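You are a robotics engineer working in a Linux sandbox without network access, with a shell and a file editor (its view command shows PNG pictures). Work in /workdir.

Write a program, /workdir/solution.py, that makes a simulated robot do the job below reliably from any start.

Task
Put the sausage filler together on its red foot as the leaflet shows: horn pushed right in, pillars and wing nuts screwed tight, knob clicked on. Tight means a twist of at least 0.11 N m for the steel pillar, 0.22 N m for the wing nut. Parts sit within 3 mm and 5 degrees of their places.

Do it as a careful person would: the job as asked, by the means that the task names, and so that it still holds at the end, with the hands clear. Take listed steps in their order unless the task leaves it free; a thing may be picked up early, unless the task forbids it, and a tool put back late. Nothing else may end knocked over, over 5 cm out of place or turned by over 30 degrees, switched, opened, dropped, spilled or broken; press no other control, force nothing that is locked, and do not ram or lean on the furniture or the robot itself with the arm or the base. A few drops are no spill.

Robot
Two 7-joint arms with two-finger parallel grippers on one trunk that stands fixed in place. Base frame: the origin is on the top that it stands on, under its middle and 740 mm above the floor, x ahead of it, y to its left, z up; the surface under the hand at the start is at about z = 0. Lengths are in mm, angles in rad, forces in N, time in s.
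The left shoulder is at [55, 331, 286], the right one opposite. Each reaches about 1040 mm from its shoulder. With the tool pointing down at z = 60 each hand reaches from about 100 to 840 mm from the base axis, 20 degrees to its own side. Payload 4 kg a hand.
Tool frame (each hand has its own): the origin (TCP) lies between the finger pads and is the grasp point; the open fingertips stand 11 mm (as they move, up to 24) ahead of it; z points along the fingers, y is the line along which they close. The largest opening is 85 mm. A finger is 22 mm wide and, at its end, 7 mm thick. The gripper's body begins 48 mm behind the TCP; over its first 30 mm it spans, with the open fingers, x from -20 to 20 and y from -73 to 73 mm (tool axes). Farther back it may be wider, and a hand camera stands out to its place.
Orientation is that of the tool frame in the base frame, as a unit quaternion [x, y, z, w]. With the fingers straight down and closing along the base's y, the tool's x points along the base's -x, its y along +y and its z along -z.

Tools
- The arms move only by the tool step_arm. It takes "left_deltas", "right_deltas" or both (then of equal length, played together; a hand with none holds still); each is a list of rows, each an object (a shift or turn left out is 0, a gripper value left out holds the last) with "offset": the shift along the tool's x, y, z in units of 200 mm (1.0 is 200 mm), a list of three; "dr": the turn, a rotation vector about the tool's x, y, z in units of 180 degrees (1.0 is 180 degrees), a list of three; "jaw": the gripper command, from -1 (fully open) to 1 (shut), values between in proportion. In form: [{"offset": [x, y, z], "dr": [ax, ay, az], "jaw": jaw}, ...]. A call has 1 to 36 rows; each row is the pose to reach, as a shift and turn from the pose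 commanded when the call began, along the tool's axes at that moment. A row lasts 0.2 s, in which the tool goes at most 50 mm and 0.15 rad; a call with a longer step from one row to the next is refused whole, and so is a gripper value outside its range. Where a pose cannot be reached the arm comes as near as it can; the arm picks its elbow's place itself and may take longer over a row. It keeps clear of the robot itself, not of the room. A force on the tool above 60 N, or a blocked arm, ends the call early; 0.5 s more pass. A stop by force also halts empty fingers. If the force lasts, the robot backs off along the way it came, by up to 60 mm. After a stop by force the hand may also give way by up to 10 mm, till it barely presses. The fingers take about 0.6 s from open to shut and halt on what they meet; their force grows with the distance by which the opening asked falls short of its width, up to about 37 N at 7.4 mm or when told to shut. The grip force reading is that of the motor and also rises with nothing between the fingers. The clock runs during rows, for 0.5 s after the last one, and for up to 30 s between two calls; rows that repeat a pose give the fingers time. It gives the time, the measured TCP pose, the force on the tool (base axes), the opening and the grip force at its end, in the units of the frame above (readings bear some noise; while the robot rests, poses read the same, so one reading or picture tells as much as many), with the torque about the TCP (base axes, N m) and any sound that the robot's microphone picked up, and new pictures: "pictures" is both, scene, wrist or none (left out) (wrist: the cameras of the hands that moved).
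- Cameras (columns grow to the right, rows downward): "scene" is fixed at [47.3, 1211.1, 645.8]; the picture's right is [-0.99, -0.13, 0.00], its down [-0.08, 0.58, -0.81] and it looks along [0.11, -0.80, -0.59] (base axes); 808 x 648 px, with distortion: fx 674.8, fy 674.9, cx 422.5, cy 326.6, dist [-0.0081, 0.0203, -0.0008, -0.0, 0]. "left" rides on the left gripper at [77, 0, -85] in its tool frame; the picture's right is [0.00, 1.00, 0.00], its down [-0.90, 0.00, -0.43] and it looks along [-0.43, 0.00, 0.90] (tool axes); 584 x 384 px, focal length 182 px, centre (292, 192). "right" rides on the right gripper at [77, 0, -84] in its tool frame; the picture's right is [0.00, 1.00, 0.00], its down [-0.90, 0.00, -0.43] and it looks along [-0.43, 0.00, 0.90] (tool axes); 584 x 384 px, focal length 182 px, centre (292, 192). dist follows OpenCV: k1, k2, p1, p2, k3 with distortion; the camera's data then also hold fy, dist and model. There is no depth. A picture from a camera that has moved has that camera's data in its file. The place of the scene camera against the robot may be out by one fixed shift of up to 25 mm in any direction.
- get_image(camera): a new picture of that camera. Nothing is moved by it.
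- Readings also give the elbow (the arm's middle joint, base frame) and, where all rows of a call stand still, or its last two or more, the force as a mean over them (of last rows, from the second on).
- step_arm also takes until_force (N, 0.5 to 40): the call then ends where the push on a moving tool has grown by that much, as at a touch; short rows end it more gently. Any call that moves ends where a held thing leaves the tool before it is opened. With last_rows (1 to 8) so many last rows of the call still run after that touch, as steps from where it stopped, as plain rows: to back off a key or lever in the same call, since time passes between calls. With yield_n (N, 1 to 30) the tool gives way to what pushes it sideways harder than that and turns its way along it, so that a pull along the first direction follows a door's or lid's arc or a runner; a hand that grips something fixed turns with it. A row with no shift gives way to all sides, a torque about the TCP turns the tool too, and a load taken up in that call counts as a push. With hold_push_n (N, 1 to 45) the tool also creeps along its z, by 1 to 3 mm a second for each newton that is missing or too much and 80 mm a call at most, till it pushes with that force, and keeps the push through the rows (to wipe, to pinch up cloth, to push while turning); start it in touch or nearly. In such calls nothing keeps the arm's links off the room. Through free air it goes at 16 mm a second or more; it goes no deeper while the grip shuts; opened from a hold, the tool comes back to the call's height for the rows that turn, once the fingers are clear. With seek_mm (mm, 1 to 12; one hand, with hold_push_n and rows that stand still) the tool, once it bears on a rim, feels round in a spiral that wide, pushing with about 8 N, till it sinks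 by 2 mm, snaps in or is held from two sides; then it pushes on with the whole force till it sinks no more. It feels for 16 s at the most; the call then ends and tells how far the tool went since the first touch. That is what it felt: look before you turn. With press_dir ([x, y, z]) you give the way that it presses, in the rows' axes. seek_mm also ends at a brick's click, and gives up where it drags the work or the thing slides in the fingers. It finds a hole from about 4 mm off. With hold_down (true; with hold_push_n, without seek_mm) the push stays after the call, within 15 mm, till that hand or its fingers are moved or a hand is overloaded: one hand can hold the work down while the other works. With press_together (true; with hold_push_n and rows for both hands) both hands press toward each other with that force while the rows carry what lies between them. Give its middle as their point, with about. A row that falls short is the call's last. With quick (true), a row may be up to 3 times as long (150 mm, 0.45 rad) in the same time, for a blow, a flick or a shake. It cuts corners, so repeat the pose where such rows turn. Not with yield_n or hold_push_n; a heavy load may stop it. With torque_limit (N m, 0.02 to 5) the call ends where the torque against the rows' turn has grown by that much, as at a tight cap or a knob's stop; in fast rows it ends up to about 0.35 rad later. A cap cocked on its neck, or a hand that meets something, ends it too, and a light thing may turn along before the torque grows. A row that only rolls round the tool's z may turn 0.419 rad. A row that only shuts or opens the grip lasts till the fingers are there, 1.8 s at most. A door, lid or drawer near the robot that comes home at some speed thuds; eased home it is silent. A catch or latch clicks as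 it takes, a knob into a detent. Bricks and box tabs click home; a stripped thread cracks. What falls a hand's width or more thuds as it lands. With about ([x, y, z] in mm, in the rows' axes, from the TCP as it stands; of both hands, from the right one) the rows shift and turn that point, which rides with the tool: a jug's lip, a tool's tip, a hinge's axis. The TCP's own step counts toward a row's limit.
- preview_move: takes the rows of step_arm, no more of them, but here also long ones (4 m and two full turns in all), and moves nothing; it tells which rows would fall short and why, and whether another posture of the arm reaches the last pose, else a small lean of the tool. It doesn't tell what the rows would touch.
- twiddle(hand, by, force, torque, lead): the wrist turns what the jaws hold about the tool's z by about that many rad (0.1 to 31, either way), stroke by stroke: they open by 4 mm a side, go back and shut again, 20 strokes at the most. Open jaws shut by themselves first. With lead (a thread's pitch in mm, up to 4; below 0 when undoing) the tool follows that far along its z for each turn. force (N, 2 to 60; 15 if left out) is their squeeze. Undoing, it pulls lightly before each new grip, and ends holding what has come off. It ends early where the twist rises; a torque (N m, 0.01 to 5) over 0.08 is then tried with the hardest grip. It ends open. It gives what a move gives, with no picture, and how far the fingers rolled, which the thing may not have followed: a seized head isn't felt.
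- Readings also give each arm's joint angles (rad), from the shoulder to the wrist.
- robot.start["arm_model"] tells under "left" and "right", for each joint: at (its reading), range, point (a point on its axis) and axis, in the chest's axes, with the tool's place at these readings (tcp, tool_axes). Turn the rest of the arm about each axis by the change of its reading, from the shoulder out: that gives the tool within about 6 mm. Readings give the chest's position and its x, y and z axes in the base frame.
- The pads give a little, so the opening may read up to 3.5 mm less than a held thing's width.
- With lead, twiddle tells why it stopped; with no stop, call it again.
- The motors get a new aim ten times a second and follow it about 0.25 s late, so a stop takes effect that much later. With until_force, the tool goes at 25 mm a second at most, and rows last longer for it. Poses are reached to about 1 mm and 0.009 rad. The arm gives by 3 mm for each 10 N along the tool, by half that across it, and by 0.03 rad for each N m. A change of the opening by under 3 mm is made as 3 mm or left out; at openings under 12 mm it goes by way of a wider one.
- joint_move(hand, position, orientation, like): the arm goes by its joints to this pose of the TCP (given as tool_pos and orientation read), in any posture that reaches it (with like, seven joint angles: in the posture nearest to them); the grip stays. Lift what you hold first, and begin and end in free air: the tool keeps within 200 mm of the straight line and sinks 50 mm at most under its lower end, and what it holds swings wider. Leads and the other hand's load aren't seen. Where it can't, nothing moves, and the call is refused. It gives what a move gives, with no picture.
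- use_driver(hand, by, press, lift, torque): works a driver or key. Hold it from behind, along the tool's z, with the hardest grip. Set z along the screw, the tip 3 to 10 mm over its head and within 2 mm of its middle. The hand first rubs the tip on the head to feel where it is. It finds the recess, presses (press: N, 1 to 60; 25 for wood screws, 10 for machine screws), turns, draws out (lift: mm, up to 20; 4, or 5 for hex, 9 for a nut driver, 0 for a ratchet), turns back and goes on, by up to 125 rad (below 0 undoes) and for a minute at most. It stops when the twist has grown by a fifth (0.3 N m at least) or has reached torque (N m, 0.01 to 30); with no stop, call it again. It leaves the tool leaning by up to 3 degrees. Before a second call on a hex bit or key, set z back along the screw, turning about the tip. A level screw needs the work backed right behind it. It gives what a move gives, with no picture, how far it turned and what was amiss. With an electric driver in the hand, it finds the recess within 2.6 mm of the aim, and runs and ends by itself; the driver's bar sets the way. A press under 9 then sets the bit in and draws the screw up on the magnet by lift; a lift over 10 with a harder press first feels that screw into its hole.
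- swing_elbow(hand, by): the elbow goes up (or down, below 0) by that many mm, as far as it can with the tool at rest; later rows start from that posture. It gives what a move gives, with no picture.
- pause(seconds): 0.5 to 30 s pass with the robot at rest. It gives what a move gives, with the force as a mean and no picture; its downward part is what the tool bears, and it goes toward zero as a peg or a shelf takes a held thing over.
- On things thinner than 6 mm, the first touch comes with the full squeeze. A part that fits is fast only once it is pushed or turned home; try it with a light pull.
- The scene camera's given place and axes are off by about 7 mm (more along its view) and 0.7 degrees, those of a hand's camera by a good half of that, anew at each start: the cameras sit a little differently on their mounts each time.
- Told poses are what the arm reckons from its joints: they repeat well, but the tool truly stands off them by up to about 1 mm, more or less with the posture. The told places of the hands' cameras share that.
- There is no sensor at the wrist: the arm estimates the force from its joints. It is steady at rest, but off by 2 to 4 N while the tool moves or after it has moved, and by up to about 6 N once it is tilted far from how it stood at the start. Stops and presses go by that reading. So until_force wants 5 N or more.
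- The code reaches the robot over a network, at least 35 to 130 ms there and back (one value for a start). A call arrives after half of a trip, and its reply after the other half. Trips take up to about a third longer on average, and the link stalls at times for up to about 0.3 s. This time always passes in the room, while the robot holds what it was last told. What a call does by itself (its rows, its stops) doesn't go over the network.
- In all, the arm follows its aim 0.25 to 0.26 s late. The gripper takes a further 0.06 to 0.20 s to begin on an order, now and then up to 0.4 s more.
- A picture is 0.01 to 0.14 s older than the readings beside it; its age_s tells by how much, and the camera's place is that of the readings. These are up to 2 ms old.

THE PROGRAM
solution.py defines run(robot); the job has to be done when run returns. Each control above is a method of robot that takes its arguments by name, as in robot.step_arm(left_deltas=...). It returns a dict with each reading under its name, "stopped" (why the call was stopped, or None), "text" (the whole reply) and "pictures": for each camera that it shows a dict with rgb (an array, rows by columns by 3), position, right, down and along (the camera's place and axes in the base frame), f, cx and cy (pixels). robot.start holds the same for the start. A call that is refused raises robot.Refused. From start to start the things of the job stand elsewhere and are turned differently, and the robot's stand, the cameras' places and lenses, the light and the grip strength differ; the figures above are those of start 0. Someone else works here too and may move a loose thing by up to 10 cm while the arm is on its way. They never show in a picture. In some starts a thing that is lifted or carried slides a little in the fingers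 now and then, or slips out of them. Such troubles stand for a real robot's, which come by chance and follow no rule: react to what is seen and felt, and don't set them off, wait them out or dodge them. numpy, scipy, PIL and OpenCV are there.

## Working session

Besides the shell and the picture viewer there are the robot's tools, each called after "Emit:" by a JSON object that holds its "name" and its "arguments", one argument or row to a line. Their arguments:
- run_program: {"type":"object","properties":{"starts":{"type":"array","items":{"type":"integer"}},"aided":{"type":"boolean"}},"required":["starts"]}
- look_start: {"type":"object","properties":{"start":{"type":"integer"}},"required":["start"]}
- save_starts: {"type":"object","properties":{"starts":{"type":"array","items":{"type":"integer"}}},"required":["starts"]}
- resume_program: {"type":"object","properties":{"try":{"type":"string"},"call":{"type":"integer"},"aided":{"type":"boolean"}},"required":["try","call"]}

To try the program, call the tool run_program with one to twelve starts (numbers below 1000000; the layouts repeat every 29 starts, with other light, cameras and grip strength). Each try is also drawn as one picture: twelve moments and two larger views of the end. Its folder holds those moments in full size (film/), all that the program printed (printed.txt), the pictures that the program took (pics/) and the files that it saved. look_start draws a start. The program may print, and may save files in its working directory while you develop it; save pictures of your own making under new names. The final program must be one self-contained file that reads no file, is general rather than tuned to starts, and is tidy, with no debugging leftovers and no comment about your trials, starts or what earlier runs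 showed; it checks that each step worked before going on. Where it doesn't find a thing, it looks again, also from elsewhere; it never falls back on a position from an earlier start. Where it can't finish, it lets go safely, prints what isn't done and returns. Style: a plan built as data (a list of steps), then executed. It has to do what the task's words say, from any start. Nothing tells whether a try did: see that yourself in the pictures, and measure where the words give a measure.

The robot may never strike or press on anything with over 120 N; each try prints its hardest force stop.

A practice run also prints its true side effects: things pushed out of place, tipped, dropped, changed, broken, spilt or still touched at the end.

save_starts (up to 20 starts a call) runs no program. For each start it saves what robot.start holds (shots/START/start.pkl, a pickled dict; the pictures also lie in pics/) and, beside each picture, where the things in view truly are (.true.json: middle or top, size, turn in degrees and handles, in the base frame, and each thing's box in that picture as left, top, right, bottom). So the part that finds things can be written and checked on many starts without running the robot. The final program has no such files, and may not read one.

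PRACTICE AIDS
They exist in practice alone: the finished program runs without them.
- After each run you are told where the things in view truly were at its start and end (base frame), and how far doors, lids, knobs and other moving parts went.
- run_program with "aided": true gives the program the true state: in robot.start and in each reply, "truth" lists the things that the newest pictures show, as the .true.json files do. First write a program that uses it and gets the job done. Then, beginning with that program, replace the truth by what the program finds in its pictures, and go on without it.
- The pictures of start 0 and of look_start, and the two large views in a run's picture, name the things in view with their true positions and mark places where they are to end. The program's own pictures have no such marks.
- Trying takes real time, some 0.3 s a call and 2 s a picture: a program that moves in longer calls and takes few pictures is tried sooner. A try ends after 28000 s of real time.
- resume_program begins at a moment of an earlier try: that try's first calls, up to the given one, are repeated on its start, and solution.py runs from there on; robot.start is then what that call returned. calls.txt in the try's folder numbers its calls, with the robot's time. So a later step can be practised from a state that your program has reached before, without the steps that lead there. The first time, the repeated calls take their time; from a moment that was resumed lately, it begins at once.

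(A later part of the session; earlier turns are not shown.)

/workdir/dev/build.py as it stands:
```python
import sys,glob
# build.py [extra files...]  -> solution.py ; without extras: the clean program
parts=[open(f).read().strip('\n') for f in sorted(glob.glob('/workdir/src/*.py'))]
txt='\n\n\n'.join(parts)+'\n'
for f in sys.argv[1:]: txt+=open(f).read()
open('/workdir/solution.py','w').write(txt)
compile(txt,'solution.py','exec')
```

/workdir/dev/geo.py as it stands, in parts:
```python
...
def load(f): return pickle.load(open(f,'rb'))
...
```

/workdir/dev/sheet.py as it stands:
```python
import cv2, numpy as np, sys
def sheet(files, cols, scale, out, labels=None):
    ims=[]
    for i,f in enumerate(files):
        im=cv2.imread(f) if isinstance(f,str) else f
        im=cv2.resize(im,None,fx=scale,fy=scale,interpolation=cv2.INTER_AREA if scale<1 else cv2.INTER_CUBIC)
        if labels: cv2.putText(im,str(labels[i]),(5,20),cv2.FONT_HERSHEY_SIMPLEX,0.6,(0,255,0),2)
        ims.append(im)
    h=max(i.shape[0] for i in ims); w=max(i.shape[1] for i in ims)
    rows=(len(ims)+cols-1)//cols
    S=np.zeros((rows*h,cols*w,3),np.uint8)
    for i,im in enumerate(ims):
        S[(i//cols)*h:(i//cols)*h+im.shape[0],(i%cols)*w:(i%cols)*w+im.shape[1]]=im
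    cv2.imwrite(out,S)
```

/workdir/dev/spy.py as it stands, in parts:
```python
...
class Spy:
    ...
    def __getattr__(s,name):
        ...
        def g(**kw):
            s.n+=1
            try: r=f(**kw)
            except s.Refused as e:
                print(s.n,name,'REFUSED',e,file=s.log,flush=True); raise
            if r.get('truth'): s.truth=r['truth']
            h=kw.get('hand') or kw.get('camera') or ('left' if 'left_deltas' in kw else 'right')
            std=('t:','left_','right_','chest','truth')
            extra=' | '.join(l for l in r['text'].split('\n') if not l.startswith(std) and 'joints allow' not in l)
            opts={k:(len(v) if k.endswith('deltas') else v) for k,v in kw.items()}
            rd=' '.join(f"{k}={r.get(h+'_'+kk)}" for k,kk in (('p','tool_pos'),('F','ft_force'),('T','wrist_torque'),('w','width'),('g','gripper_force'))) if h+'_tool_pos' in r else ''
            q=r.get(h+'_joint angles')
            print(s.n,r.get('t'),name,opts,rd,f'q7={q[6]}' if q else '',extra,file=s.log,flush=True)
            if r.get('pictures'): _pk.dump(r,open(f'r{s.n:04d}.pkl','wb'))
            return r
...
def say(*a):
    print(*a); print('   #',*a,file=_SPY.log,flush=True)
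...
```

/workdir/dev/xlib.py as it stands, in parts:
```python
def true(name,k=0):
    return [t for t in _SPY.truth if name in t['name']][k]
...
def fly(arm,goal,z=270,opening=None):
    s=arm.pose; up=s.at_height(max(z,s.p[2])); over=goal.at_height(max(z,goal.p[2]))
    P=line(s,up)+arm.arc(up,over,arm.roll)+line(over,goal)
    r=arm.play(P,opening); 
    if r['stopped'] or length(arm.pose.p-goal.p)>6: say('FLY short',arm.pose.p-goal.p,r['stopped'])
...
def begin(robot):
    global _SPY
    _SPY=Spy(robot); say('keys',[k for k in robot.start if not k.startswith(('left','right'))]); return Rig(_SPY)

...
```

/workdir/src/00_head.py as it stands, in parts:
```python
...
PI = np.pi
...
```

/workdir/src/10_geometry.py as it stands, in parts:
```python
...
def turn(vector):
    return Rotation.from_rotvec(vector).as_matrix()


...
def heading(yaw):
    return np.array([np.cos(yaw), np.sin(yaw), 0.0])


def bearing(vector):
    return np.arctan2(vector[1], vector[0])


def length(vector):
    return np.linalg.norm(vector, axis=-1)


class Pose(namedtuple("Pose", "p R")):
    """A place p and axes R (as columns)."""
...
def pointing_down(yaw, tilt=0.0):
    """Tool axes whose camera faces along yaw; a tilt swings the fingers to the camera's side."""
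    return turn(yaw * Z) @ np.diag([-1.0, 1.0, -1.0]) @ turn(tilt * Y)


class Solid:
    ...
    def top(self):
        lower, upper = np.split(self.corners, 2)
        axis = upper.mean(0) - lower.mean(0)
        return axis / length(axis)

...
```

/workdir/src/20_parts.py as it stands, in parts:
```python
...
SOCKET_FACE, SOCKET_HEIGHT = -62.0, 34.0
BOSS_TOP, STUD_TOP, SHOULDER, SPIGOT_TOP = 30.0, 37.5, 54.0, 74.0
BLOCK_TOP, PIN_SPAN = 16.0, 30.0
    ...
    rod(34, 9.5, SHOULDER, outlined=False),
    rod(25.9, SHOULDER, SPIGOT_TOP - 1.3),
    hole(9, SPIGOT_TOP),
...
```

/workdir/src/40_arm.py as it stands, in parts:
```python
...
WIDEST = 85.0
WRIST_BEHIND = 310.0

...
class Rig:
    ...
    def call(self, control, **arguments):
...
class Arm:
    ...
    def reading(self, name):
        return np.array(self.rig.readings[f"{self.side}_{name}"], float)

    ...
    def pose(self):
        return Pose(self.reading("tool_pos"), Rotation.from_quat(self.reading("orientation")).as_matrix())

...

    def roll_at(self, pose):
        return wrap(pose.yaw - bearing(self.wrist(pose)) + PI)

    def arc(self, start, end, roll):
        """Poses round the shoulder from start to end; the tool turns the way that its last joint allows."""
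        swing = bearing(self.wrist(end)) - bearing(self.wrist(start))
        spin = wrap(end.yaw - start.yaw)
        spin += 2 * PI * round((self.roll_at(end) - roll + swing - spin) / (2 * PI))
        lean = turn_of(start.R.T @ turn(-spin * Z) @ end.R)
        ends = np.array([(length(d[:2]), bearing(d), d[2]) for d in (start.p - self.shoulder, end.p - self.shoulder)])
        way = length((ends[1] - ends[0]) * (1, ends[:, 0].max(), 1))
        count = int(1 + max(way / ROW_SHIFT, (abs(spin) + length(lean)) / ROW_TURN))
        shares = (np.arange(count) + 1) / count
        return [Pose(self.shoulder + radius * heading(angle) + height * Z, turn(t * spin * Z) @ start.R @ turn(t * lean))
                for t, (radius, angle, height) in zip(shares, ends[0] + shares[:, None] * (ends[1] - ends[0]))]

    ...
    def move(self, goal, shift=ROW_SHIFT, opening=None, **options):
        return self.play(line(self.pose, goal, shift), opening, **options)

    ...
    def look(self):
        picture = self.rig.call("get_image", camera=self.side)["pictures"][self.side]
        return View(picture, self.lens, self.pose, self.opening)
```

View /workdir/dev/out/a.png

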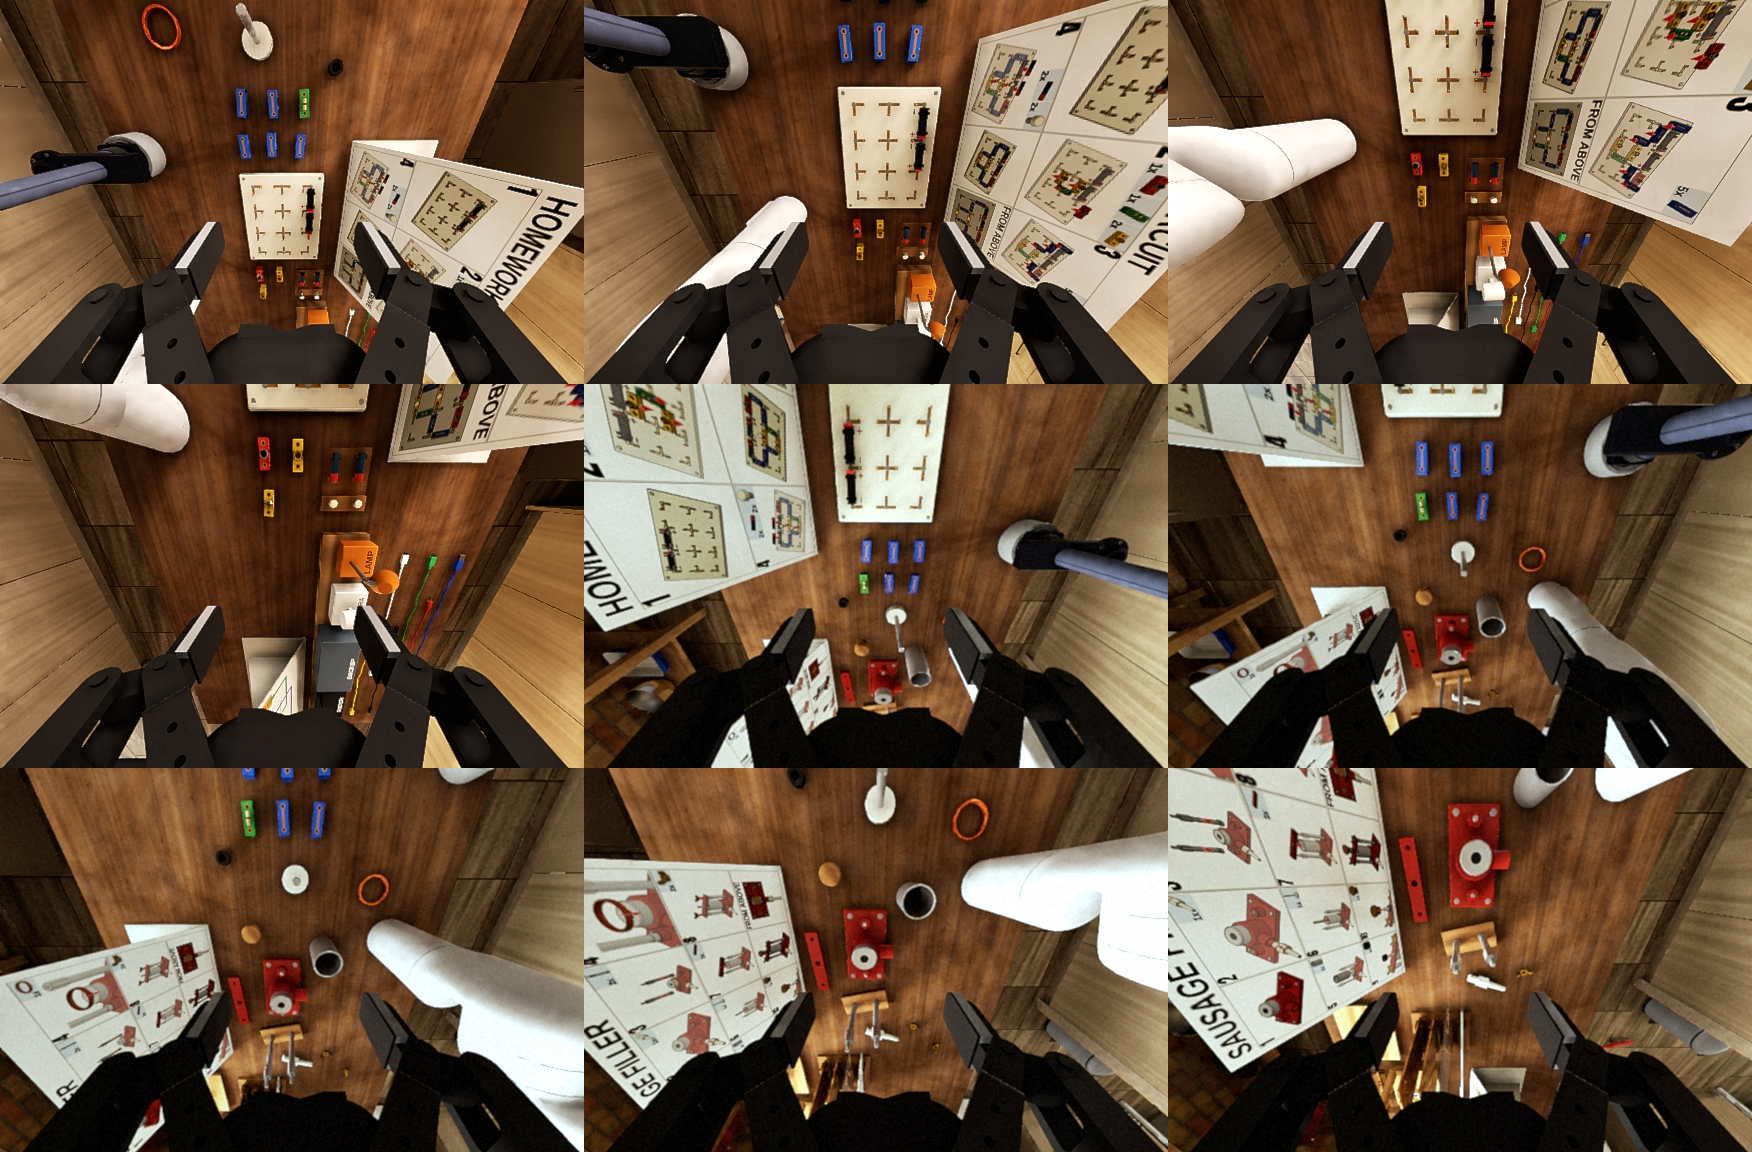

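View /workdir/start0/pics/000_scene.png

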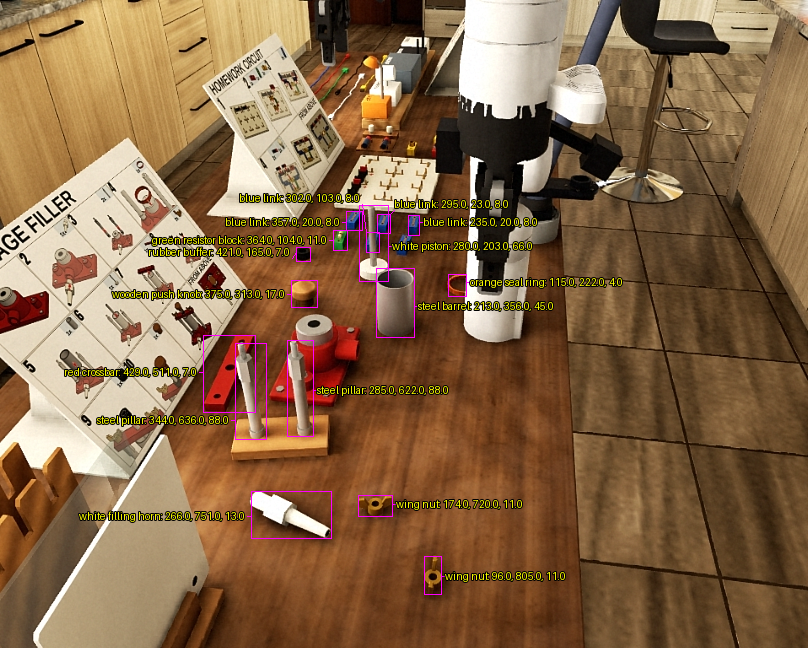

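```bash
cd /workdir/dev; python3 - <<'E'
from lib import *
import collections
def joints(p,R,sh):
    w=p-310*R[:,2]-sh; d=length(w); a,b=421.,314.5
    q4=np.arccos(np.clip((d*d-a*a-b*b)/(2*a*b),-1,1))
    q2=np.arctan2(length(w[:2]),w[2])-np.arctan2(b*np.sin(q4),a+b*np.cos(q4))
    M=(turn(bearing(w)*Z)@turn((q2+q4)*Y)).T@R
    return np.array([bearing(w),q2,0,q4,np.arctan2(M[1,2],M[0,2]),np.arccos(M[2,2]),np.arctan2(-M[2,1],M[2,0])])
for s in (0,1,5,6,19,9,14):
    d=pickle.load(open(f'/workdir/shots/{s}/start.pkl','rb'))
    for side,o in (('left',1),('right',-1)):
        R=Rotation.from_quat(d[side+'_orientation']).as_matrix()
        print(s,side,joints(np.array(d[side+'_tool_pos']),R,np.array([60,o*330,286])),d[side+'_joint angles'])
names=collections.defaultdict(list)
for s in range(29):
    T={}
    for f in glob.glob(f'/workdir/shots/{s}/pics/*.true.json')+glob.glob(f'/workdir/shots/{s}/*.true.json'):
        j=json.load(open(f))
        for t in (j if isinstance(j,list) else j.get('things',j)):
            if isinstance(t,dict): T[(t['name'],tuple(t.get('centre',t.get('middle',[0]))))]=t
    for t in T.values(): names[t['name']].append((s,t))
for n,v in names.items(): print(n,len(v),len({s for s,_ in v}),v[0][1].get('size'),max(t['foot_top_z'][1] for _,t in v if 'foot_top_z' in t))
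E
```

```text
0 left [ 1.56  0.1   0.    1.7   0.    1.35 -1.58] [-1.459, 0.094, 0.122, 1.702, -0.012, 1.347, -1.559]
0 right [ 0.82  0.37  0.    1.33  0.    1.45 -2.32] [0.894, 0.368, 0.112, 1.328, -0.04, 1.447, 2.356]
1 left [ 0.31  0.27  0.    1.4  -0.    1.47 -2.84] [0.353, 0.36, 0.974, 1.422, -0.295, 1.513, -2.534]
1 right [ 0.8   0.35  0.    1.42  0.    1.37 -2.34] [0.787, 0.353, -0.012, 1.415, 0.005, 1.374, 2.342]
5 left [-0.63  0.74  0.    0.76 -0.    1.64  2.51] [0.6, 0.749, -0.089, 0.75, 0.058, 1.642, 2.482]
5 right [-0.6   0.43  0.    1.42  0.    1.29  2.55] [-0.347, 0.442, 0.394, 1.429, -0.173, 1.306, -2.391]
6 left [-0.35  0.16  0.    1.6   0.    1.38  2.79] [-0.286, 0.244, -0.806, 1.581, 0.178, 1.391, 2.604]
6 right [ 0.52  0.33  0.    1.46  0.    1.34 -2.62] [0.129, 0.393, -0.572, 1.447, 0.213, 1.365, 2.431]
19 left [-0.92  0.48  0.    1.08  0.    1.59  2.23] [0.904, 0.478, -0.019, 1.079, 0.009, 1.585, 2.22]
19 right [-0.7   0.39  0.    1.46  0.    1.28  2.44] [-0.571, 0.393, 0.194, 1.468, -0.077, 1.286, -2.37]
9 left [ 0.5   0.21  0.    1.45  0.    1.49 -2.64] [-0.072, 0.218, 0.564, 1.461, -0.117, 1.496, -2.506]
9 right [ 0.9   0.48  0.    1.28  0.    1.38 -2.24] [0.908, 0.478, 0.01, 1.281, -0.005, 1.384, 2.243]
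14 left [-0.78  0.63  0.    0.75  0.    1.77  2.36] [0.737, 0.635, -0.105, 0.742, 0.063, 1.768, 2.334]
14 right [-0.37  0.2   0.    1.68  0.    1.26  2.78] [0.264, 0.237, 0.799, 1.702, -0.178, 1.276, -2.569]
orange seal ring 29 29 [60.0, 60.0, 8.0] 8.0
steel barrel 29 29 [58.0, 58.0, 90.0] 90.0
white piston 29 29 [51.0, 51.0, 132.0] 132.0
red crossbar 29 29 [156.0, 28.0, 14.0] 14.0
rubber buffer 29 29 [26.0, 26.0, 14.0] 14.0
white filling horn 29 29 [29.0, 25.0, 102.0] 25.0
steel pillar 58 29 [19.0, 20.0, 144.0] 161.0
wing nut 58 29 [38.0, 18.0, 21.0] 21.0
wooden push knob 29 29 [42.0, 42.0, 33.0] 33.0
blue link 55 22 [50.0, 18.0, 16.0] 16.0
green resistor block 22 22 [50.0, 18.0, 23.0] 23.0
white back panel 11 11 [189.0, 4.0, 200.0] 212.0
sausage filler leaflet 20 20 [420.0, 193.0, 265.0] 265.0
clear front panel 11 11 [189.0, 4.0, 200.0] 212.0
notched end panel 17 10 [129.0, 4.0, 200.0] 212.0
pillar block 5 5 [120.0, 60.0, 25.0] 25.0
circuit leaflet 3 3 [420.0, 193.0, 265.0] 265.0
panel rack 1 1 [150.0, 170.0, 42.0] 42.0
```

```bash
cd /workdir; sed -i 's/30.0, 37.5, 54.0, 74.0/30.0, 37.5, 55.0, 75.0/; s/SPIGOT_TOP - 1.3/SPIGOT_TOP - 2/' src/20_parts.py
python3 - <<'E'
s=open('/workdir/src/40_arm.py').read()
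s=s.replace('WRIST_BEHIND = 310.0','UPPER_ARM, FOREARM, WRIST_BEHIND = 421.0, 314.5, 310.0')
a=s.index('    def roll_at(self, pose):'); b=s.index('    def arc(')
s=s[:a]+'''    def joints(self, pose):
        """The angles of the elbow and of the wrist's three joints at this pose, with the elbow on top."""
        wrist = self.wrist(pose)
        elbow = np.arccos(np.clip((wrist @ wrist - UPPER_ARM ** 2 - FOREARM ** 2) / (2 * UPPER_ARM * FOREARM), -1, 1))
        slope = np.arctan2(length(wrist[:2]), wrist[2]) + np.arctan2(UPPER_ARM * np.sin(elbow),
                                                                     FOREARM + UPPER_ARM * np.cos(elbow))
        rest = (turn(bearing(wrist) * Z) @ turn(slope * Y)).T @ pose.R
        return np.array([elbow, bearing(rest[:, 2]), np.arccos(min(rest[2, 2], 1)), bearing(rest[2])])

    def roll_at(self, pose):
        return self.joints(pose)[3]

'''+s[b:]
open('/workdir/src/40_arm.py','w').write(s)
s=open('/workdir/dev/spy.py').read()
s=s.replace("f'q7={q[6]}' if q else ''","'q='+','.join(f'{x:.2f}' for x in q) if q else ''")
open('/workdir/dev/spy.py','w').write(s)
E
cat > dev/x2.py <<'E'
def run(robot):
    rig=begin(robot); L,R=rig.arms
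    def elbow(a):
        q=a.reading('joint angles')
        if abs(q[2])>0.3: rig.call('swing_elbow',hand=a.side,by=200)
    def park(a):
        say(a.side,'roll',a.roll,a.roll_at(a.pose))
        fly(a,Pose(a.shoulder*(1,1,0)+430*heading(a.outward*0.95)+340*Z,pointing_down(a.outward*0.95+PI)),z=310); elbow(a)
    park(L); park(R)
    for arm,n in ((R,11),(L,14)):
        for k in range(n):
            g=Pose(np.array([310+25*(-1)**k,arm.outward*(60*k-30),330.]),pointing_down(arm.outward*PI/2))
            if k==0: fly(arm,g,z=330)
            else: arm.move(g)
            if length(arm.pose.p-g.p)>5: say('short',k,arm.pose.p-g.p)
            arm.look()
        park(arm)
E
python3 dev/build.py dev/spy.py dev/xlib.py dev/x2.py
```

```text
(no output)
```

Emit:
{"name": "run_program", "arguments": {
  "starts": [54,34],
  "aided": true
}}

```text
start 54: the program ran to its end; ended at 72 s after 58 calls; force stops 0; side effects: none; picture: runs/032_start54/film.png
truly, at the start (base frame, mm): orange seal ring middle [54.0, -183.0, 4.0], turned -85.0 degrees; steel barrel middle [176.0, -123.0, 45.0], turned -35.0 degrees; white piston middle [335.0, -188.0, 66.0], turned 167.0 degrees; red crossbar middle [169.0, 31.0, 7.0], turned -120.0 degrees; rubber buffer middle [144.0, -198.0, 7.0], turned -80.0 degrees; white filling horn middle [349.0, 249.0, 13.0], turned -81.0 degrees; steel pillar middle [335.0, 128.0, 88.0], turned -87.0 degrees; steel pillar middle [395.0, 131.0, 88.0], turned -87.0 degrees; wing nut middle [241.0, 334.0, 11.0], turned 10.0 degrees; wing nut middle [202.0, 180.0, 11.0], turned -97.0 degrees; wooden push knob middle [328.0, -271.0, 17.0], turned 121.0 degrees; green resistor block middle [364.0, -396.0, 11.0],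 turned -87.0 degrees; sausage filler leaflet middle [581.0, -11.0, 133.0], turned -78.0 degrees; blue link middle [302.0, -397.0, 8.0], turned -87.0 degrees; blue link middle [357.0, -480.0, 8.0], turned -94.0 degrees; blue link middle [240.0, -395.0, 8.0], turned -94.0 degrees
truly, at the end (base frame, mm): orange seal ring middle [54.0, -183.0, 4.0], turned -85.0 degrees; steel barrel middle [176.0, -123.0, 45.0], turned -35.0 degrees; white piston middle [335.0, -188.0, 66.0], turned 167.0 degrees; red crossbar middle [169.0, 31.0, 7.0], turned -120.0 degrees; rubber buffer middle [144.0, -198.0, 7.0], turned -80.0 degrees; white filling horn middle [349.0, 249.0, 13.0], turned -81.0 degrees; steel pillar middle [335.0, 128.0, 88.0], turned -87.0 degrees; steel pillar middle [395.0, 131.0, 88.0], turned -87.0 degrees; wing nut middle [241.0, 334.0, 11.0], turned 10.0 degrees; wing nut middle [202.0, 180.0, 11.0], turned -97.0 degrees; wooden push knob middle [328.0, -271.0, 17.0], turned 121.0 degrees; biltong box leaflet middle [202.0, 815.0, 133.0], turned 90.0 degrees; white back panel middle [332.0, 425.0, 112.0], turned 90.0 degrees; biltong box frame middle [492.0, 695.0, 112.0], turned 90.0 degrees; clear front panel middle [372.0, 425.0, 112.0], turned 90.0 degrees; notched end panel middle [412.0, 425.0, 112.0], turned 90.0 degrees
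keys ['stopped', 'text', 't', 'chest position', 'chest axes', 'truth', 'pictures', 'arm_model']
left roll -2.457 -2.532562150932938
right roll 2.402 3.0795817779828525
right roll 1.356 2.2943744874564556
left roll -2.899 -2.653425082344861

start 34: the program ran to its end; ended at 69 s after 58 calls; force stops 0; side effects: none; picture: runs/032_start34/film.png
truly, at the start (base frame, mm): orange seal ring middle [163.0, -337.0, 4.0], turned 77.0 degrees; steel barrel middle [352.0, -378.0, 45.0], turned 4.0 degrees; white piston middle [195.0, -426.0, 66.0], turned -49.0 degrees; red crossbar middle [93.0, -118.0, 7.0], turned 143.0 degrees; rubber buffer middle [179.0, -552.0, 7.0], turned -41.0 degrees; white filling horn middle [269.0, 0.0, 13.0], turned -88.0 degrees; steel pillar middle [296.0, -67.0, 88.0], turned -88.0 degrees; steel pillar middle [356.0, -65.0, 88.0], turned -88.0 degrees; wing nut middle [207.0, 94.0, 11.0], turned -106.0 degrees; wing nut middle [351.0, 51.0, 11.0], turned -9.0 degrees; wooden push knob middle [447.0, -522.0, 17.0], turned 50.0 degrees; sausage filler leaflet middle [542.0, -222.0, 133.0], turned -95.0 degrees; green resistor block middle [364.0, -596.0, 11.0], turned -87.0 degrees; blue link middle [302.0, -597.0, 8.0], turned -87.0 degrees; notched end panel middle [452.0, 225.0, 112.0], turned 90.0 degrees; blue link middle [240.0, -595.0, 8.0], turned -94.0 degrees
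truly, at the end (base frame, mm): orange seal ring middle [163.0, -337.0, 4.0], turned 77.0 degrees; steel barrel middle [352.0, -378.0, 45.0], turned 4.0 degrees; white piston middle [195.0, -426.0, 66.0], turned -49.0 degrees; red crossbar middle [93.0, -118.0, 7.0], turned 143.0 degrees; rubber buffer middle [179.0, -552.0, 7.0], turned -41.0 degrees; white filling horn middle [269.0, 0.0, 13.0], turned -88.0 degrees; steel pillar middle [296.0, -67.0, 88.0], turned -88.0 degrees; steel pillar middle [356.0, -65.0, 88.0], turned -88.0 degrees; wing nut middle [207.0, 94.0, 11.0], turned -106.0 degrees; wing nut middle [351.0, 51.0, 11.0], turned -9.0 degrees; wooden push knob middle [447.0, -522.0, 17.0], turned 50.0 degrees; biltong box leaflet middle [202.0, 615.0, 133.0], turned 90.0 degrees; blue link middle [295.0, -677.0, 8.0], turned -89.0 degrees; blue link middle [357.0, -680.0, 8.0], turned -94.0 degrees; blue link middle [235.0, -680.0, 8.0], turned -87.0 degrees; blue link middle [302.0, -597.0, 8.0], turned -87.0 degrees
keys ['stopped', 'text', 't', 'chest position', 'chest axes', 'truth', 'pictures', 'arm_model']
left roll -2.454 -2.46262934005957
right roll -2.569 -2.658939680758373
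right roll 2.36 2.2842611857505295
left roll -2.946 -2.641467148088201
```

```bash
cd /workdir; for d in runs/032_start54 runs/032_start34; do grep -v get_image $d/spy.txt | sed -E 's/F=\[[^]]*\] T=\[[^]]*\] w=[^ ]* g=[^ ]*//' | cut -c1-260; done
```

```text
   # keys ['stopped', 'text', 't', 'chest position', 'chest axes', 'truth', 'pictures', 'arm_model']
   # left roll -2.457 -2.532562150932938
1 7.2 step_arm {'left_deltas': 33} p=[309.3, 680.1, 338.7]  q=-0.38,0.34,0.83,1.44,-0.26,1.48,0.26 
2 8.6 swing_elbow {'hand': 'left', 'by': 200} p=[309.6, 680.0, 339.1]  q=-0.53,0.30,0.59,1.43,-0.17,1.46,0.18 left hand out of reach, approached as far as the arm can: row 1
   # right roll 2.402 3.0795817779828525
3 15.8 step_arm {'right_deltas': 33} p=[309.9, -679.7, 339.6]  q=-1.29,0.33,-0.48,1.40,0.14,1.45,-0.13 
4 16.6 swing_elbow {'hand': 'right', 'by': 200} p=[310.1, -679.6, 339.7]  q=-1.29,0.33,-0.48,1.40,0.14,1.45,-0.14 right hand out of reach, approached as far as the arm can: row 1
5 21.4 step_arm {'right_deltas': 21} p=[332.0, 29.3, 328.3]  q=0.27,0.57,-1.15,1.35,0.51,1.54,0.21 
7 22.5 step_arm {'right_deltas': 2} p=[284.8, -29.5, 330.2]  q=0.04,0.39,-1.26,1.58,0.37,1.44,0.25 
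9 23.7 step_arm {'right_deltas': 2} p=[335.4, -90.6, 330.2]  q=-0.22,0.39,-1.32,1.61,0.38,1.45,0.44 
11 25.0 step_arm {'right_deltas': 2} p=[285.4, -149.9, 330.1]  q=-0.83,0.25,-1.76,1.81,0.25,1.38,0.59 
13 26.1 step_arm {'right_deltas': 2} p=[335.3, -209.7, 329.4]  q=-0.91,0.37,-1.71,1.77,0.36,1.43,0.71 
15 27.2 step_arm {'right_deltas': 2} p=[285.9, -270.3, 330.8]  q=-1.31,0.49,-2.12,1.92,0.41,1.50,0.67 
17 28.2 step_arm {'right_deltas': 2} p=[335.0, -330.0, 329.7]  q=-1.27,0.58,-1.95,1.83,0.53,1.56,0.81 
19 29.3 step_arm {'right_deltas': 2} p=[284.3, -390.3, 330.4]  q=-1.55,0.71,-2.19,1.93,0.57,1.66,0.85 
21 30.4 step_arm {'right_deltas': 2} p=[335.8, -449.7, 329.0]  q=-1.45,0.79,-2.01,1.77,0.70,1.73,1.00 
23 32.2 step_arm {'right_deltas': 2} p=[286.1, -508.8, 331.4]  q=-1.70,0.83,-2.09,1.80,0.72,1.77,1.16 
25 34.0 step_arm {'right_deltas': 2} p=[333.2, -571.0, 329.7]  q=-1.61,0.85,-1.90,1.61,0.82,1.78,1.36 
   # right roll 1.356 2.2943744874564556
27 38.9 step_arm {'right_deltas': 21} p=[310.5, -679.4, 339.8]  q=-1.66,0.52,-1.18,1.39,0.47,1.55,-0.44 
28 42.0 swing_elbow {'hand': 'right', 'by': 200} p=[310.0, -679.1, 340.0]  q=-0.95,0.28,0.00,1.41,-0.00,1.45,0.01 right hand out of reach, approached as far as the arm can: row 1
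29 46.9 step_arm {'left_deltas': 21} p=[337.6, -30.1, 328.4]  q=0.70,0.37,-0.33,1.35,0.12,1.44,0.55 
31 48.0 step_arm {'left_deltas': 2} p=[285.4, 30.8, 330.0]  q=0.64,0.17,-0.34,1.60,0.06,1.37,0.58 
33 49.0 step_arm {'left_deltas': 2} p=[335.0, 89.7, 330.7]  q=0.48,0.15,-0.27,1.62,0.04,1.38,0.81 
35 50.1 step_arm {'left_deltas': 2} p=[284.5, 149.9, 329.5]  q=0.41,-0.04,-0.24,1.83,-0.01,1.35,0.92 
37 51.2 step_arm {'left_deltas': 2} p=[335.0, 209.9, 330.1]  q=0.30,-0.01,-0.11,1.79,0.00,1.36,1.16 
39 52.2 step_arm {'left_deltas': 2} p=[285.1, 269.9, 329.9]  q=0.23,-0.18,-0.02,1.95,-0.00,1.38,1.32 
41 53.5 step_arm {'left_deltas': 2} p=[335.1, 330.0, 330.2]  q=0.14,-0.08,0.13,1.86,0.01,1.36,1.55 
43 55.3 step_arm {'left_deltas': 2} p=[285.5, 389.9, 329.8]  q=0.06,-0.19,0.26,1.95,0.05,1.38,1.75 
45 57.1 step_arm {'left_deltas': 2} p=[334.7, 449.1, 330.0]  q=0.00,-0.04,0.40,1.82,0.01,1.35,1.97 
47 58.9 step_arm {'left_deltas': 2} p=[286.6, 509.8, 329.3]  q=-0.11,-0.07,0.53,1.84,0.04,1.36,2.21 
49 60.7 step_arm {'left_deltas': 2} p=[333.5, 571.1, 331.2]  q=-0.20,0.14,0.62,1.65,-0.08,1.38,2.39 
51 61.8 step_arm {'left_deltas': 2} p=[284.1, 629.7, 329.6]  q=-0.37,0.17,0.68,1.63,-0.11,1.38,2.64 
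53 62.9 step_arm {'left_deltas': 2} p=[335.8, 690.3, 329.7]  q=-0.46,0.39,0.71,1.38,-0.25,1.47,2.72 
55 63.9 step_arm {'left_deltas': 2} p=[284.3, 750.0, 330.4]  q=-0.65,0.44,0.70,1.30,-0.28,1.49,2.90 
   # left roll -2.899 -2.653425082344861
57 68.8 step_arm {'left_deltas': 21} p=[310.4, 679.8, 339.5]  q=-0.11,0.54,1.41,1.45,-0.52,1.59,0.53 
58 71.7 swing_elbow {'hand': 'left', 'by': 200} p=[310.4, 680.0, 339.8]  q=-0.68,0.29,0.37,1.43,-0.10,1.44,0.10 left hand out of reach, approached as far as the arm can: row 1
   # keys ['stopped', 'text', 't', 'chest position', 'chest axes', 'truth', 'pictures', 'arm_model']
   # left roll -2.454 -2.46262934005957
1 7.2 step_arm {'left_deltas': 33} p=[309.1, 679.8, 339.8]  q=-0.28,0.38,1.00,1.44,-0.31,1.49,0.32 
2 8.4 swing_elbow {'hand': 'left', 'by': 200} p=[309.4, 679.8, 340.0]  q=-0.40,0.33,0.79,1.44,-0.23,1.47,0.23 left hand out of reach, approached as far as the arm can: row 1
   # right roll -2.569 -2.658939680758373
3 12.8 step_arm {'right_deltas': 19} p=[310.1, -679.8, 340.3]  q=-0.67,0.29,0.39,1.43,-0.11,1.45,0.12 
4 13.7 swing_elbow {'hand': 'right', 'by': 200} p=[310.2, -679.7, 340.2]  q=-0.67,0.29,0.39,1.43,-0.11,1.45,0.12 right hand out of reach, approached as far as the arm can: row 1
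5 18.6 step_arm {'right_deltas': 21} p=[335.2, 29.9, 329.1]  q=0.60,0.39,-0.48,1.35,0.18,1.45,0.50 
7 19.7 step_arm {'right_deltas': 2} p=[284.9, -29.7, 330.5]  q=0.51,0.19,-0.50,1.60,0.09,1.37,0.55 
9 20.7 step_arm {'right_deltas': 2} p=[335.8, -90.6, 329.7]  q=0.34,0.16,-0.43,1.63,0.06,1.37,0.80 
11 21.9 step_arm {'right_deltas': 2} p=[284.0, -149.3, 330.9]  q=0.26,-0.04,-0.40,1.82,-0.01,1.36,0.91 
13 23.1 step_arm {'right_deltas': 2} p=[335.8, -210.6, 329.4]  q=0.14,-0.01,-0.26,1.79,-0.00,1.36,1.17 
15 24.2 step_arm {'right_deltas': 2} p=[284.7, -269.9, 330.2]  q=0.07,-0.18,-0.15,1.94,-0.03,1.38,1.36 
17 26.0 step_arm {'right_deltas': 2} p=[335.0, -329.0, 330.3]  q=-0.01,-0.07,-0.01,1.85,0.00,1.36,1.57 
19 27.8 step_arm {'right_deltas': 2} p=[286.0, -390.2, 329.8]  q=-0.10,-0.18,0.13,1.95,0.02,1.38,1.80 
21 29.0 step_arm {'right_deltas': 2} p=[334.4, -450.4, 329.6]  q=-0.15,-0.02,0.26,1.81,0.01,1.36,1.98 
23 30.1 step_arm {'right_deltas': 2} p=[284.9, -509.1, 330.1]  q=-0.27,-0.06,0.39,1.84,0.02,1.36,2.22 
25 31.9 step_arm {'right_deltas': 2} p=[334.2, -570.1, 330.9]  q=-0.33,0.13,0.45,1.65,-0.05,1.37,2.36 
   # right roll 2.36 2.2842611857505295
27 36.7 step_arm {'right_deltas': 21} p=[310.4, -680.0, 339.6]  q=-0.34,0.36,0.91,1.43,-0.28,1.49,0.28 
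28 38.0 swing_elbow {'hand': 'right', 'by': 200} p=[310.5, -679.9, 339.9]  q=-0.45,0.33,0.72,1.43,-0.21,1.47,0.22 right hand out of reach, approached as far as the arm can: row 1
29 42.9 step_arm {'left_deltas': 21} p=[334.4, -30.6, 332.0]  q=0.85,0.34,-0.10,1.36,0.03,1.44,0.63 
31 44.1 step_arm {'left_deltas': 2} p=[284.8, 30.7, 330.5]  q=0.83,0.16,-0.11,1.61,0.02,1.37,0.62 
33 45.3 step_arm {'left_deltas': 2} p=[334.6, 89.8, 330.2]  q=0.68,0.14,-0.04,1.64,0.00,1.37,0.85 
35 46.4 step_arm {'left_deltas': 2} p=[285.0, 149.4, 329.6]  q=0.64,-0.05,-0.03,1.83,-0.00,1.35,0.90 
37 47.5 step_arm {'left_deltas': 2} p=[335.2, 211.2, 330.4]  q=0.51,-0.01,0.11,1.80,0.00,1.37,1.16 
39 48.5 step_arm {'left_deltas': 2} p=[284.6, 269.0, 330.1]  q=0.46,-0.19,0.16,1.95,0.03,1.38,1.26 
41 49.7 step_arm {'left_deltas': 2} p=[335.5, 330.4, 330.1]  q=0.37,-0.09,0.34,1.87,0.03,1.36,1.53 
43 51.5 step_arm {'left_deltas': 2} p=[285.8, 389.1, 330.1]  q=0.35,-0.22,0.47,1.96,0.10,1.39,1.66 
45 53.3 step_arm {'left_deltas': 2} p=[335.0, 449.6, 330.2]  q=0.28,-0.04,0.67,1.82,0.03,1.35,1.95 
47 55.1 step_arm {'left_deltas': 2} p=[285.5, 510.4, 329.7]  q=0.18,-0.09,0.79,1.85,0.07,1.36,2.17 
49 56.9 step_arm {'left_deltas': 2} p=[333.9, 569.8, 330.5]  q=0.04,0.16,0.92,1.66,-0.13,1.38,2.46 
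51 58.0 step_arm {'left_deltas': 2} p=[284.0, 629.9, 329.6]  q=-0.16,0.21,0.95,1.63,-0.17,1.39,2.71 
53 59.0 step_arm {'left_deltas': 2} p=[335.7, 690.4, 329.4]  q=-0.32,0.43,0.94,1.38,-0.34,1.49,2.81 
55 60.8 step_arm {'left_deltas': 2} p=[285.9, 749.0, 330.6]  q=-0.57,0.47,0.85,1.30,-0.35,1.52,2.95 
   # left roll -2.946 -2.641467148088201
57 66.4 step_arm {'left_deltas': 21} p=[308.2, 680.4, 339.9]  q=-0.10,0.62,1.57,1.45,-0.63,1.66,0.65 
58 69.0 swing_elbow {'hand': 'left', 'by': 200} p=[308.4, 680.7, 339.6]  q=-0.51,0.31,0.64,1.44,-0.18,1.46,0.20 left hand out of reach, approached as far as the arm can: row 1
```

```bash
cd /workdir
python3 - <<'E'
s=open('/workdir/src/40_arm.py').read()
a=s.index('    def joints(self, pose):'); b=s.index('    def arc(')
s=s[:a]+'''    def joints(self, pose):
        """The left arm's joint angles at this pose with the elbow on top; the right arm's mirror them."""
        wrist = self.wrist(pose)
        elbow = np.arccos(np.clip((wrist @ wrist - UPPER_ARM ** 2 - FOREARM ** 2) / (2 * UPPER_ARM * FOREARM), -1, 1))
        lean = np.arctan2(length(wrist[:2]), wrist[2]) - bearing(UPPER_ARM * X + FOREARM * heading(elbow))
        rest = (turn(bearing(wrist) * Z) @ turn((lean + elbow) * Y)).T @ pose.R
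        return np.array([-bearing(wrist), lean, 0, elbow,
                         -bearing(rest[:, 2]), np.arccos(min(rest[2, 2], 1)), -bearing(rest[2])])

    def roll_at(self, pose):
        return self.joints(pose)[6]

    def swing(self, goal):
        """Go by the joints, which also brings the elbow back on top."""
        like = self.joints(goal) * self.outward ** np.arange(1, 8)
        self.rig.call("joint_move", hand=self.side, position=goal.p.tolist(), like=like.tolist(),
                      orientation=Rotation.from_matrix(goal.R).as_quat().tolist())

'''+s[b:]
open('/workdir/src/40_arm.py','w').write(s)
E
cat > dev/x2.py <<'E'
def run(robot):
    rig=begin(robot); L,R=rig.arms
    def park(a):
        a.swing(Pose(a.shoulder*(1,1,0)+430*heading(a.outward*0.95)+360*Z,pointing_down(a.outward*0.95+PI)))
    park(L); park(R)
    for arm,n in ((R,11),(L,14)):
        for k in range(n):
            g=Pose(np.array([310+25*(-1)**k,arm.outward*(60*k-30),330.]),pointing_down(arm.outward*PI/2))
            if k in (0,10): arm.swing(g)
            else: arm.move(g)
            if length(arm.pose.p-g.p)>5: say('short',k,arm.pose.p-g.p)
            arm.look()
        park(arm)
E
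python3 dev/build.py dev/spy.py dev/xlib.py dev/x2.py
```

```text
(no output)
```

Emit:
{"name": "run_program", "arguments": {
  "starts": [54,43],
  "aided": true
}}

```text
start 54: the program ran to its end; ended at 77 s after 54 calls; force stops 0; side effects: none; picture: runs/033_start54/film.png
truly, at the start (base frame, mm): orange seal ring middle [54.0, -183.0, 4.0], turned -85.0 degrees; steel barrel middle [176.0, -123.0, 45.0], turned -35.0 degrees; white piston middle [335.0, -188.0, 66.0], turned 167.0 degrees; red crossbar middle [169.0, 31.0, 7.0], turned -120.0 degrees; rubber buffer middle [144.0, -198.0, 7.0], turned -80.0 degrees; white filling horn middle [349.0, 249.0, 13.0], turned -81.0 degrees; steel pillar middle [335.0, 128.0, 88.0], turned -87.0 degrees; steel pillar middle [395.0, 131.0, 88.0], turned -87.0 degrees; wing nut middle [241.0, 334.0, 11.0], turned 10.0 degrees; wing nut middle [202.0, 180.0, 11.0], turned -97.0 degrees; wooden push knob middle [328.0, -271.0, 17.0], turned 121.0 degrees; green resistor block middle [364.0, -396.0, 11.0], turned -87.0 degrees; sausage filler leaflet middle [581.0, -11.0, 133.0], turned -78.0 degrees; blue link middle [302.0, -397.0, 8.0], turned -87.0 degrees; blue link middle [357.0, -480.0, 8.0], turned -94.0 degrees; blue link middle [240.0, -395.0, 8.0], turned -94.0 degrees
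truly, at the end (base frame, mm): orange seal ring middle [54.0, -183.0, 4.0], turned -85.0 degrees; steel barrel middle [176.0, -123.0, 45.0], turned -35.0 degrees; white piston middle [335.0, -188.0, 66.0], turned 167.0 degrees; red crossbar middle [169.0, 31.0, 7.0], turned -120.0 degrees; rubber buffer middle [144.0, -198.0, 7.0], turned -80.0 degrees; white filling horn middle [349.0, 249.0, 13.0], turned -81.0 degrees; steel pillar middle [335.0, 128.0, 88.0], turned -87.0 degrees; steel pillar middle [395.0, 131.0, 88.0], turned -87.0 degrees; wing nut middle [241.0, 334.0, 11.0], turned 10.0 degrees; wing nut middle [202.0, 180.0, 11.0], turned -97.0 degrees; wooden push knob middle [328.0, -271.0, 17.0], turned 121.0 degrees; biltong box leaflet middle [202.0, 815.0, 133.0], turned 90.0 degrees; white back panel middle [332.0, 425.0, 112.0], turned 90.0 degrees; clear front panel middle [372.0, 425.0, 112.0], turned 90.0 degrees; biltong box frame middle [492.0, 695.0, 112.0], turned 90.0 degrees; notched end panel middle [412.0, 425.0, 112.0], turned 90.0 degrees
keys ['stopped', 'text', 't', 'chest position', 'chest axes', 'truth', 'pictures', 'arm_model']

start 43: the program ran to its end; ended at 78 s after 54 calls; force stops 0; side effects: none; picture: runs/033_start43/film.png
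truly, at the start (base frame, mm): orange seal ring middle [181.0, -77.0, 4.0], turned 140.0 degrees; steel barrel middle [395.0, -81.0, 45.0], turned -117.0 degrees; white piston middle [240.0, -285.0, 66.0], turned 58.0 degrees; rubber buffer middle [414.0, -318.0, 7.0], turned 35.0 degrees; white filling horn middle [393.0, -4.0, 13.0], turned -92.0 degrees; steel pillar middle [175.0, 35.0, 88.0], turned -94.0 degrees; steel pillar middle [234.0, 30.0, 88.0], turned -94.0 degrees; wing nut middle [304.0, 193.0, 11.0], turned 146.0 degrees; wing nut middle [515.0, 129.0, 11.0], turned 168.0 degrees; wooden push knob middle [314.0, -395.0, 17.0], turned -68.0 degrees; sausage filler leaflet middle [570.0, -143.0, 133.0], turned -92.0 degrees; green resistor block middle [364.0, -496.0, 11.0], turned -87.0 degrees; blue link middle [302.0, -497.0, 8.0], turned -87.0 degrees; blue link middle [357.0, -580.0, 8.0], turned -94.0 degrees; blue link middle [295.0, -577.0, 8.0], turned -89.0 degrees; blue link middle [240.0, -495.0, 8.0], turned -94.0 degrees
truly, at the end (base frame, mm): orange seal ring middle [181.0, -77.0, 4.0], turned 140.0 degrees; steel barrel middle [395.0, -81.0, 45.0], turned -117.0 degrees; white piston middle [240.0, -285.0, 66.0], turned 58.0 degrees; red crossbar middle [93.0, 178.0, 7.0], turned 124.0 degrees; rubber buffer middle [414.0, -318.0, 7.0], turned 35.0 degrees; white filling horn middle [393.0, -4.0, 13.0], turned -92.0 degrees; steel pillar middle [175.0, 35.0, 88.0], turned -94.0 degrees; steel pillar middle [234.0, 30.0, 88.0], turned -94.0 degrees; wing nut middle [304.0, 193.0, 11.0], turned 146.0 degrees; wing nut middle [515.0, 129.0, 11.0], turned 168.0 degrees; wooden push knob middle [314.0, -395.0, 17.0], turned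 -68.0 degrees; biltong box leaflet middle [202.0, 715.0, 133.0], turned 90.0 degrees; blue link middle [295.0, -577.0, 8.0], turned -89.0 degrees; blue link middle [357.0, -580.0, 8.0], turned -94.0 degrees; biltong box frame middle [492.0, 595.0, 112.0], turned 90.0 degrees; blue link middle [235.0, -580.0, 8.0], turned -87.0 degrees
keys ['stopped', 'text', 't', 'chest position', 'chest axes', 'truth', 'pictures', 'arm_model']
```

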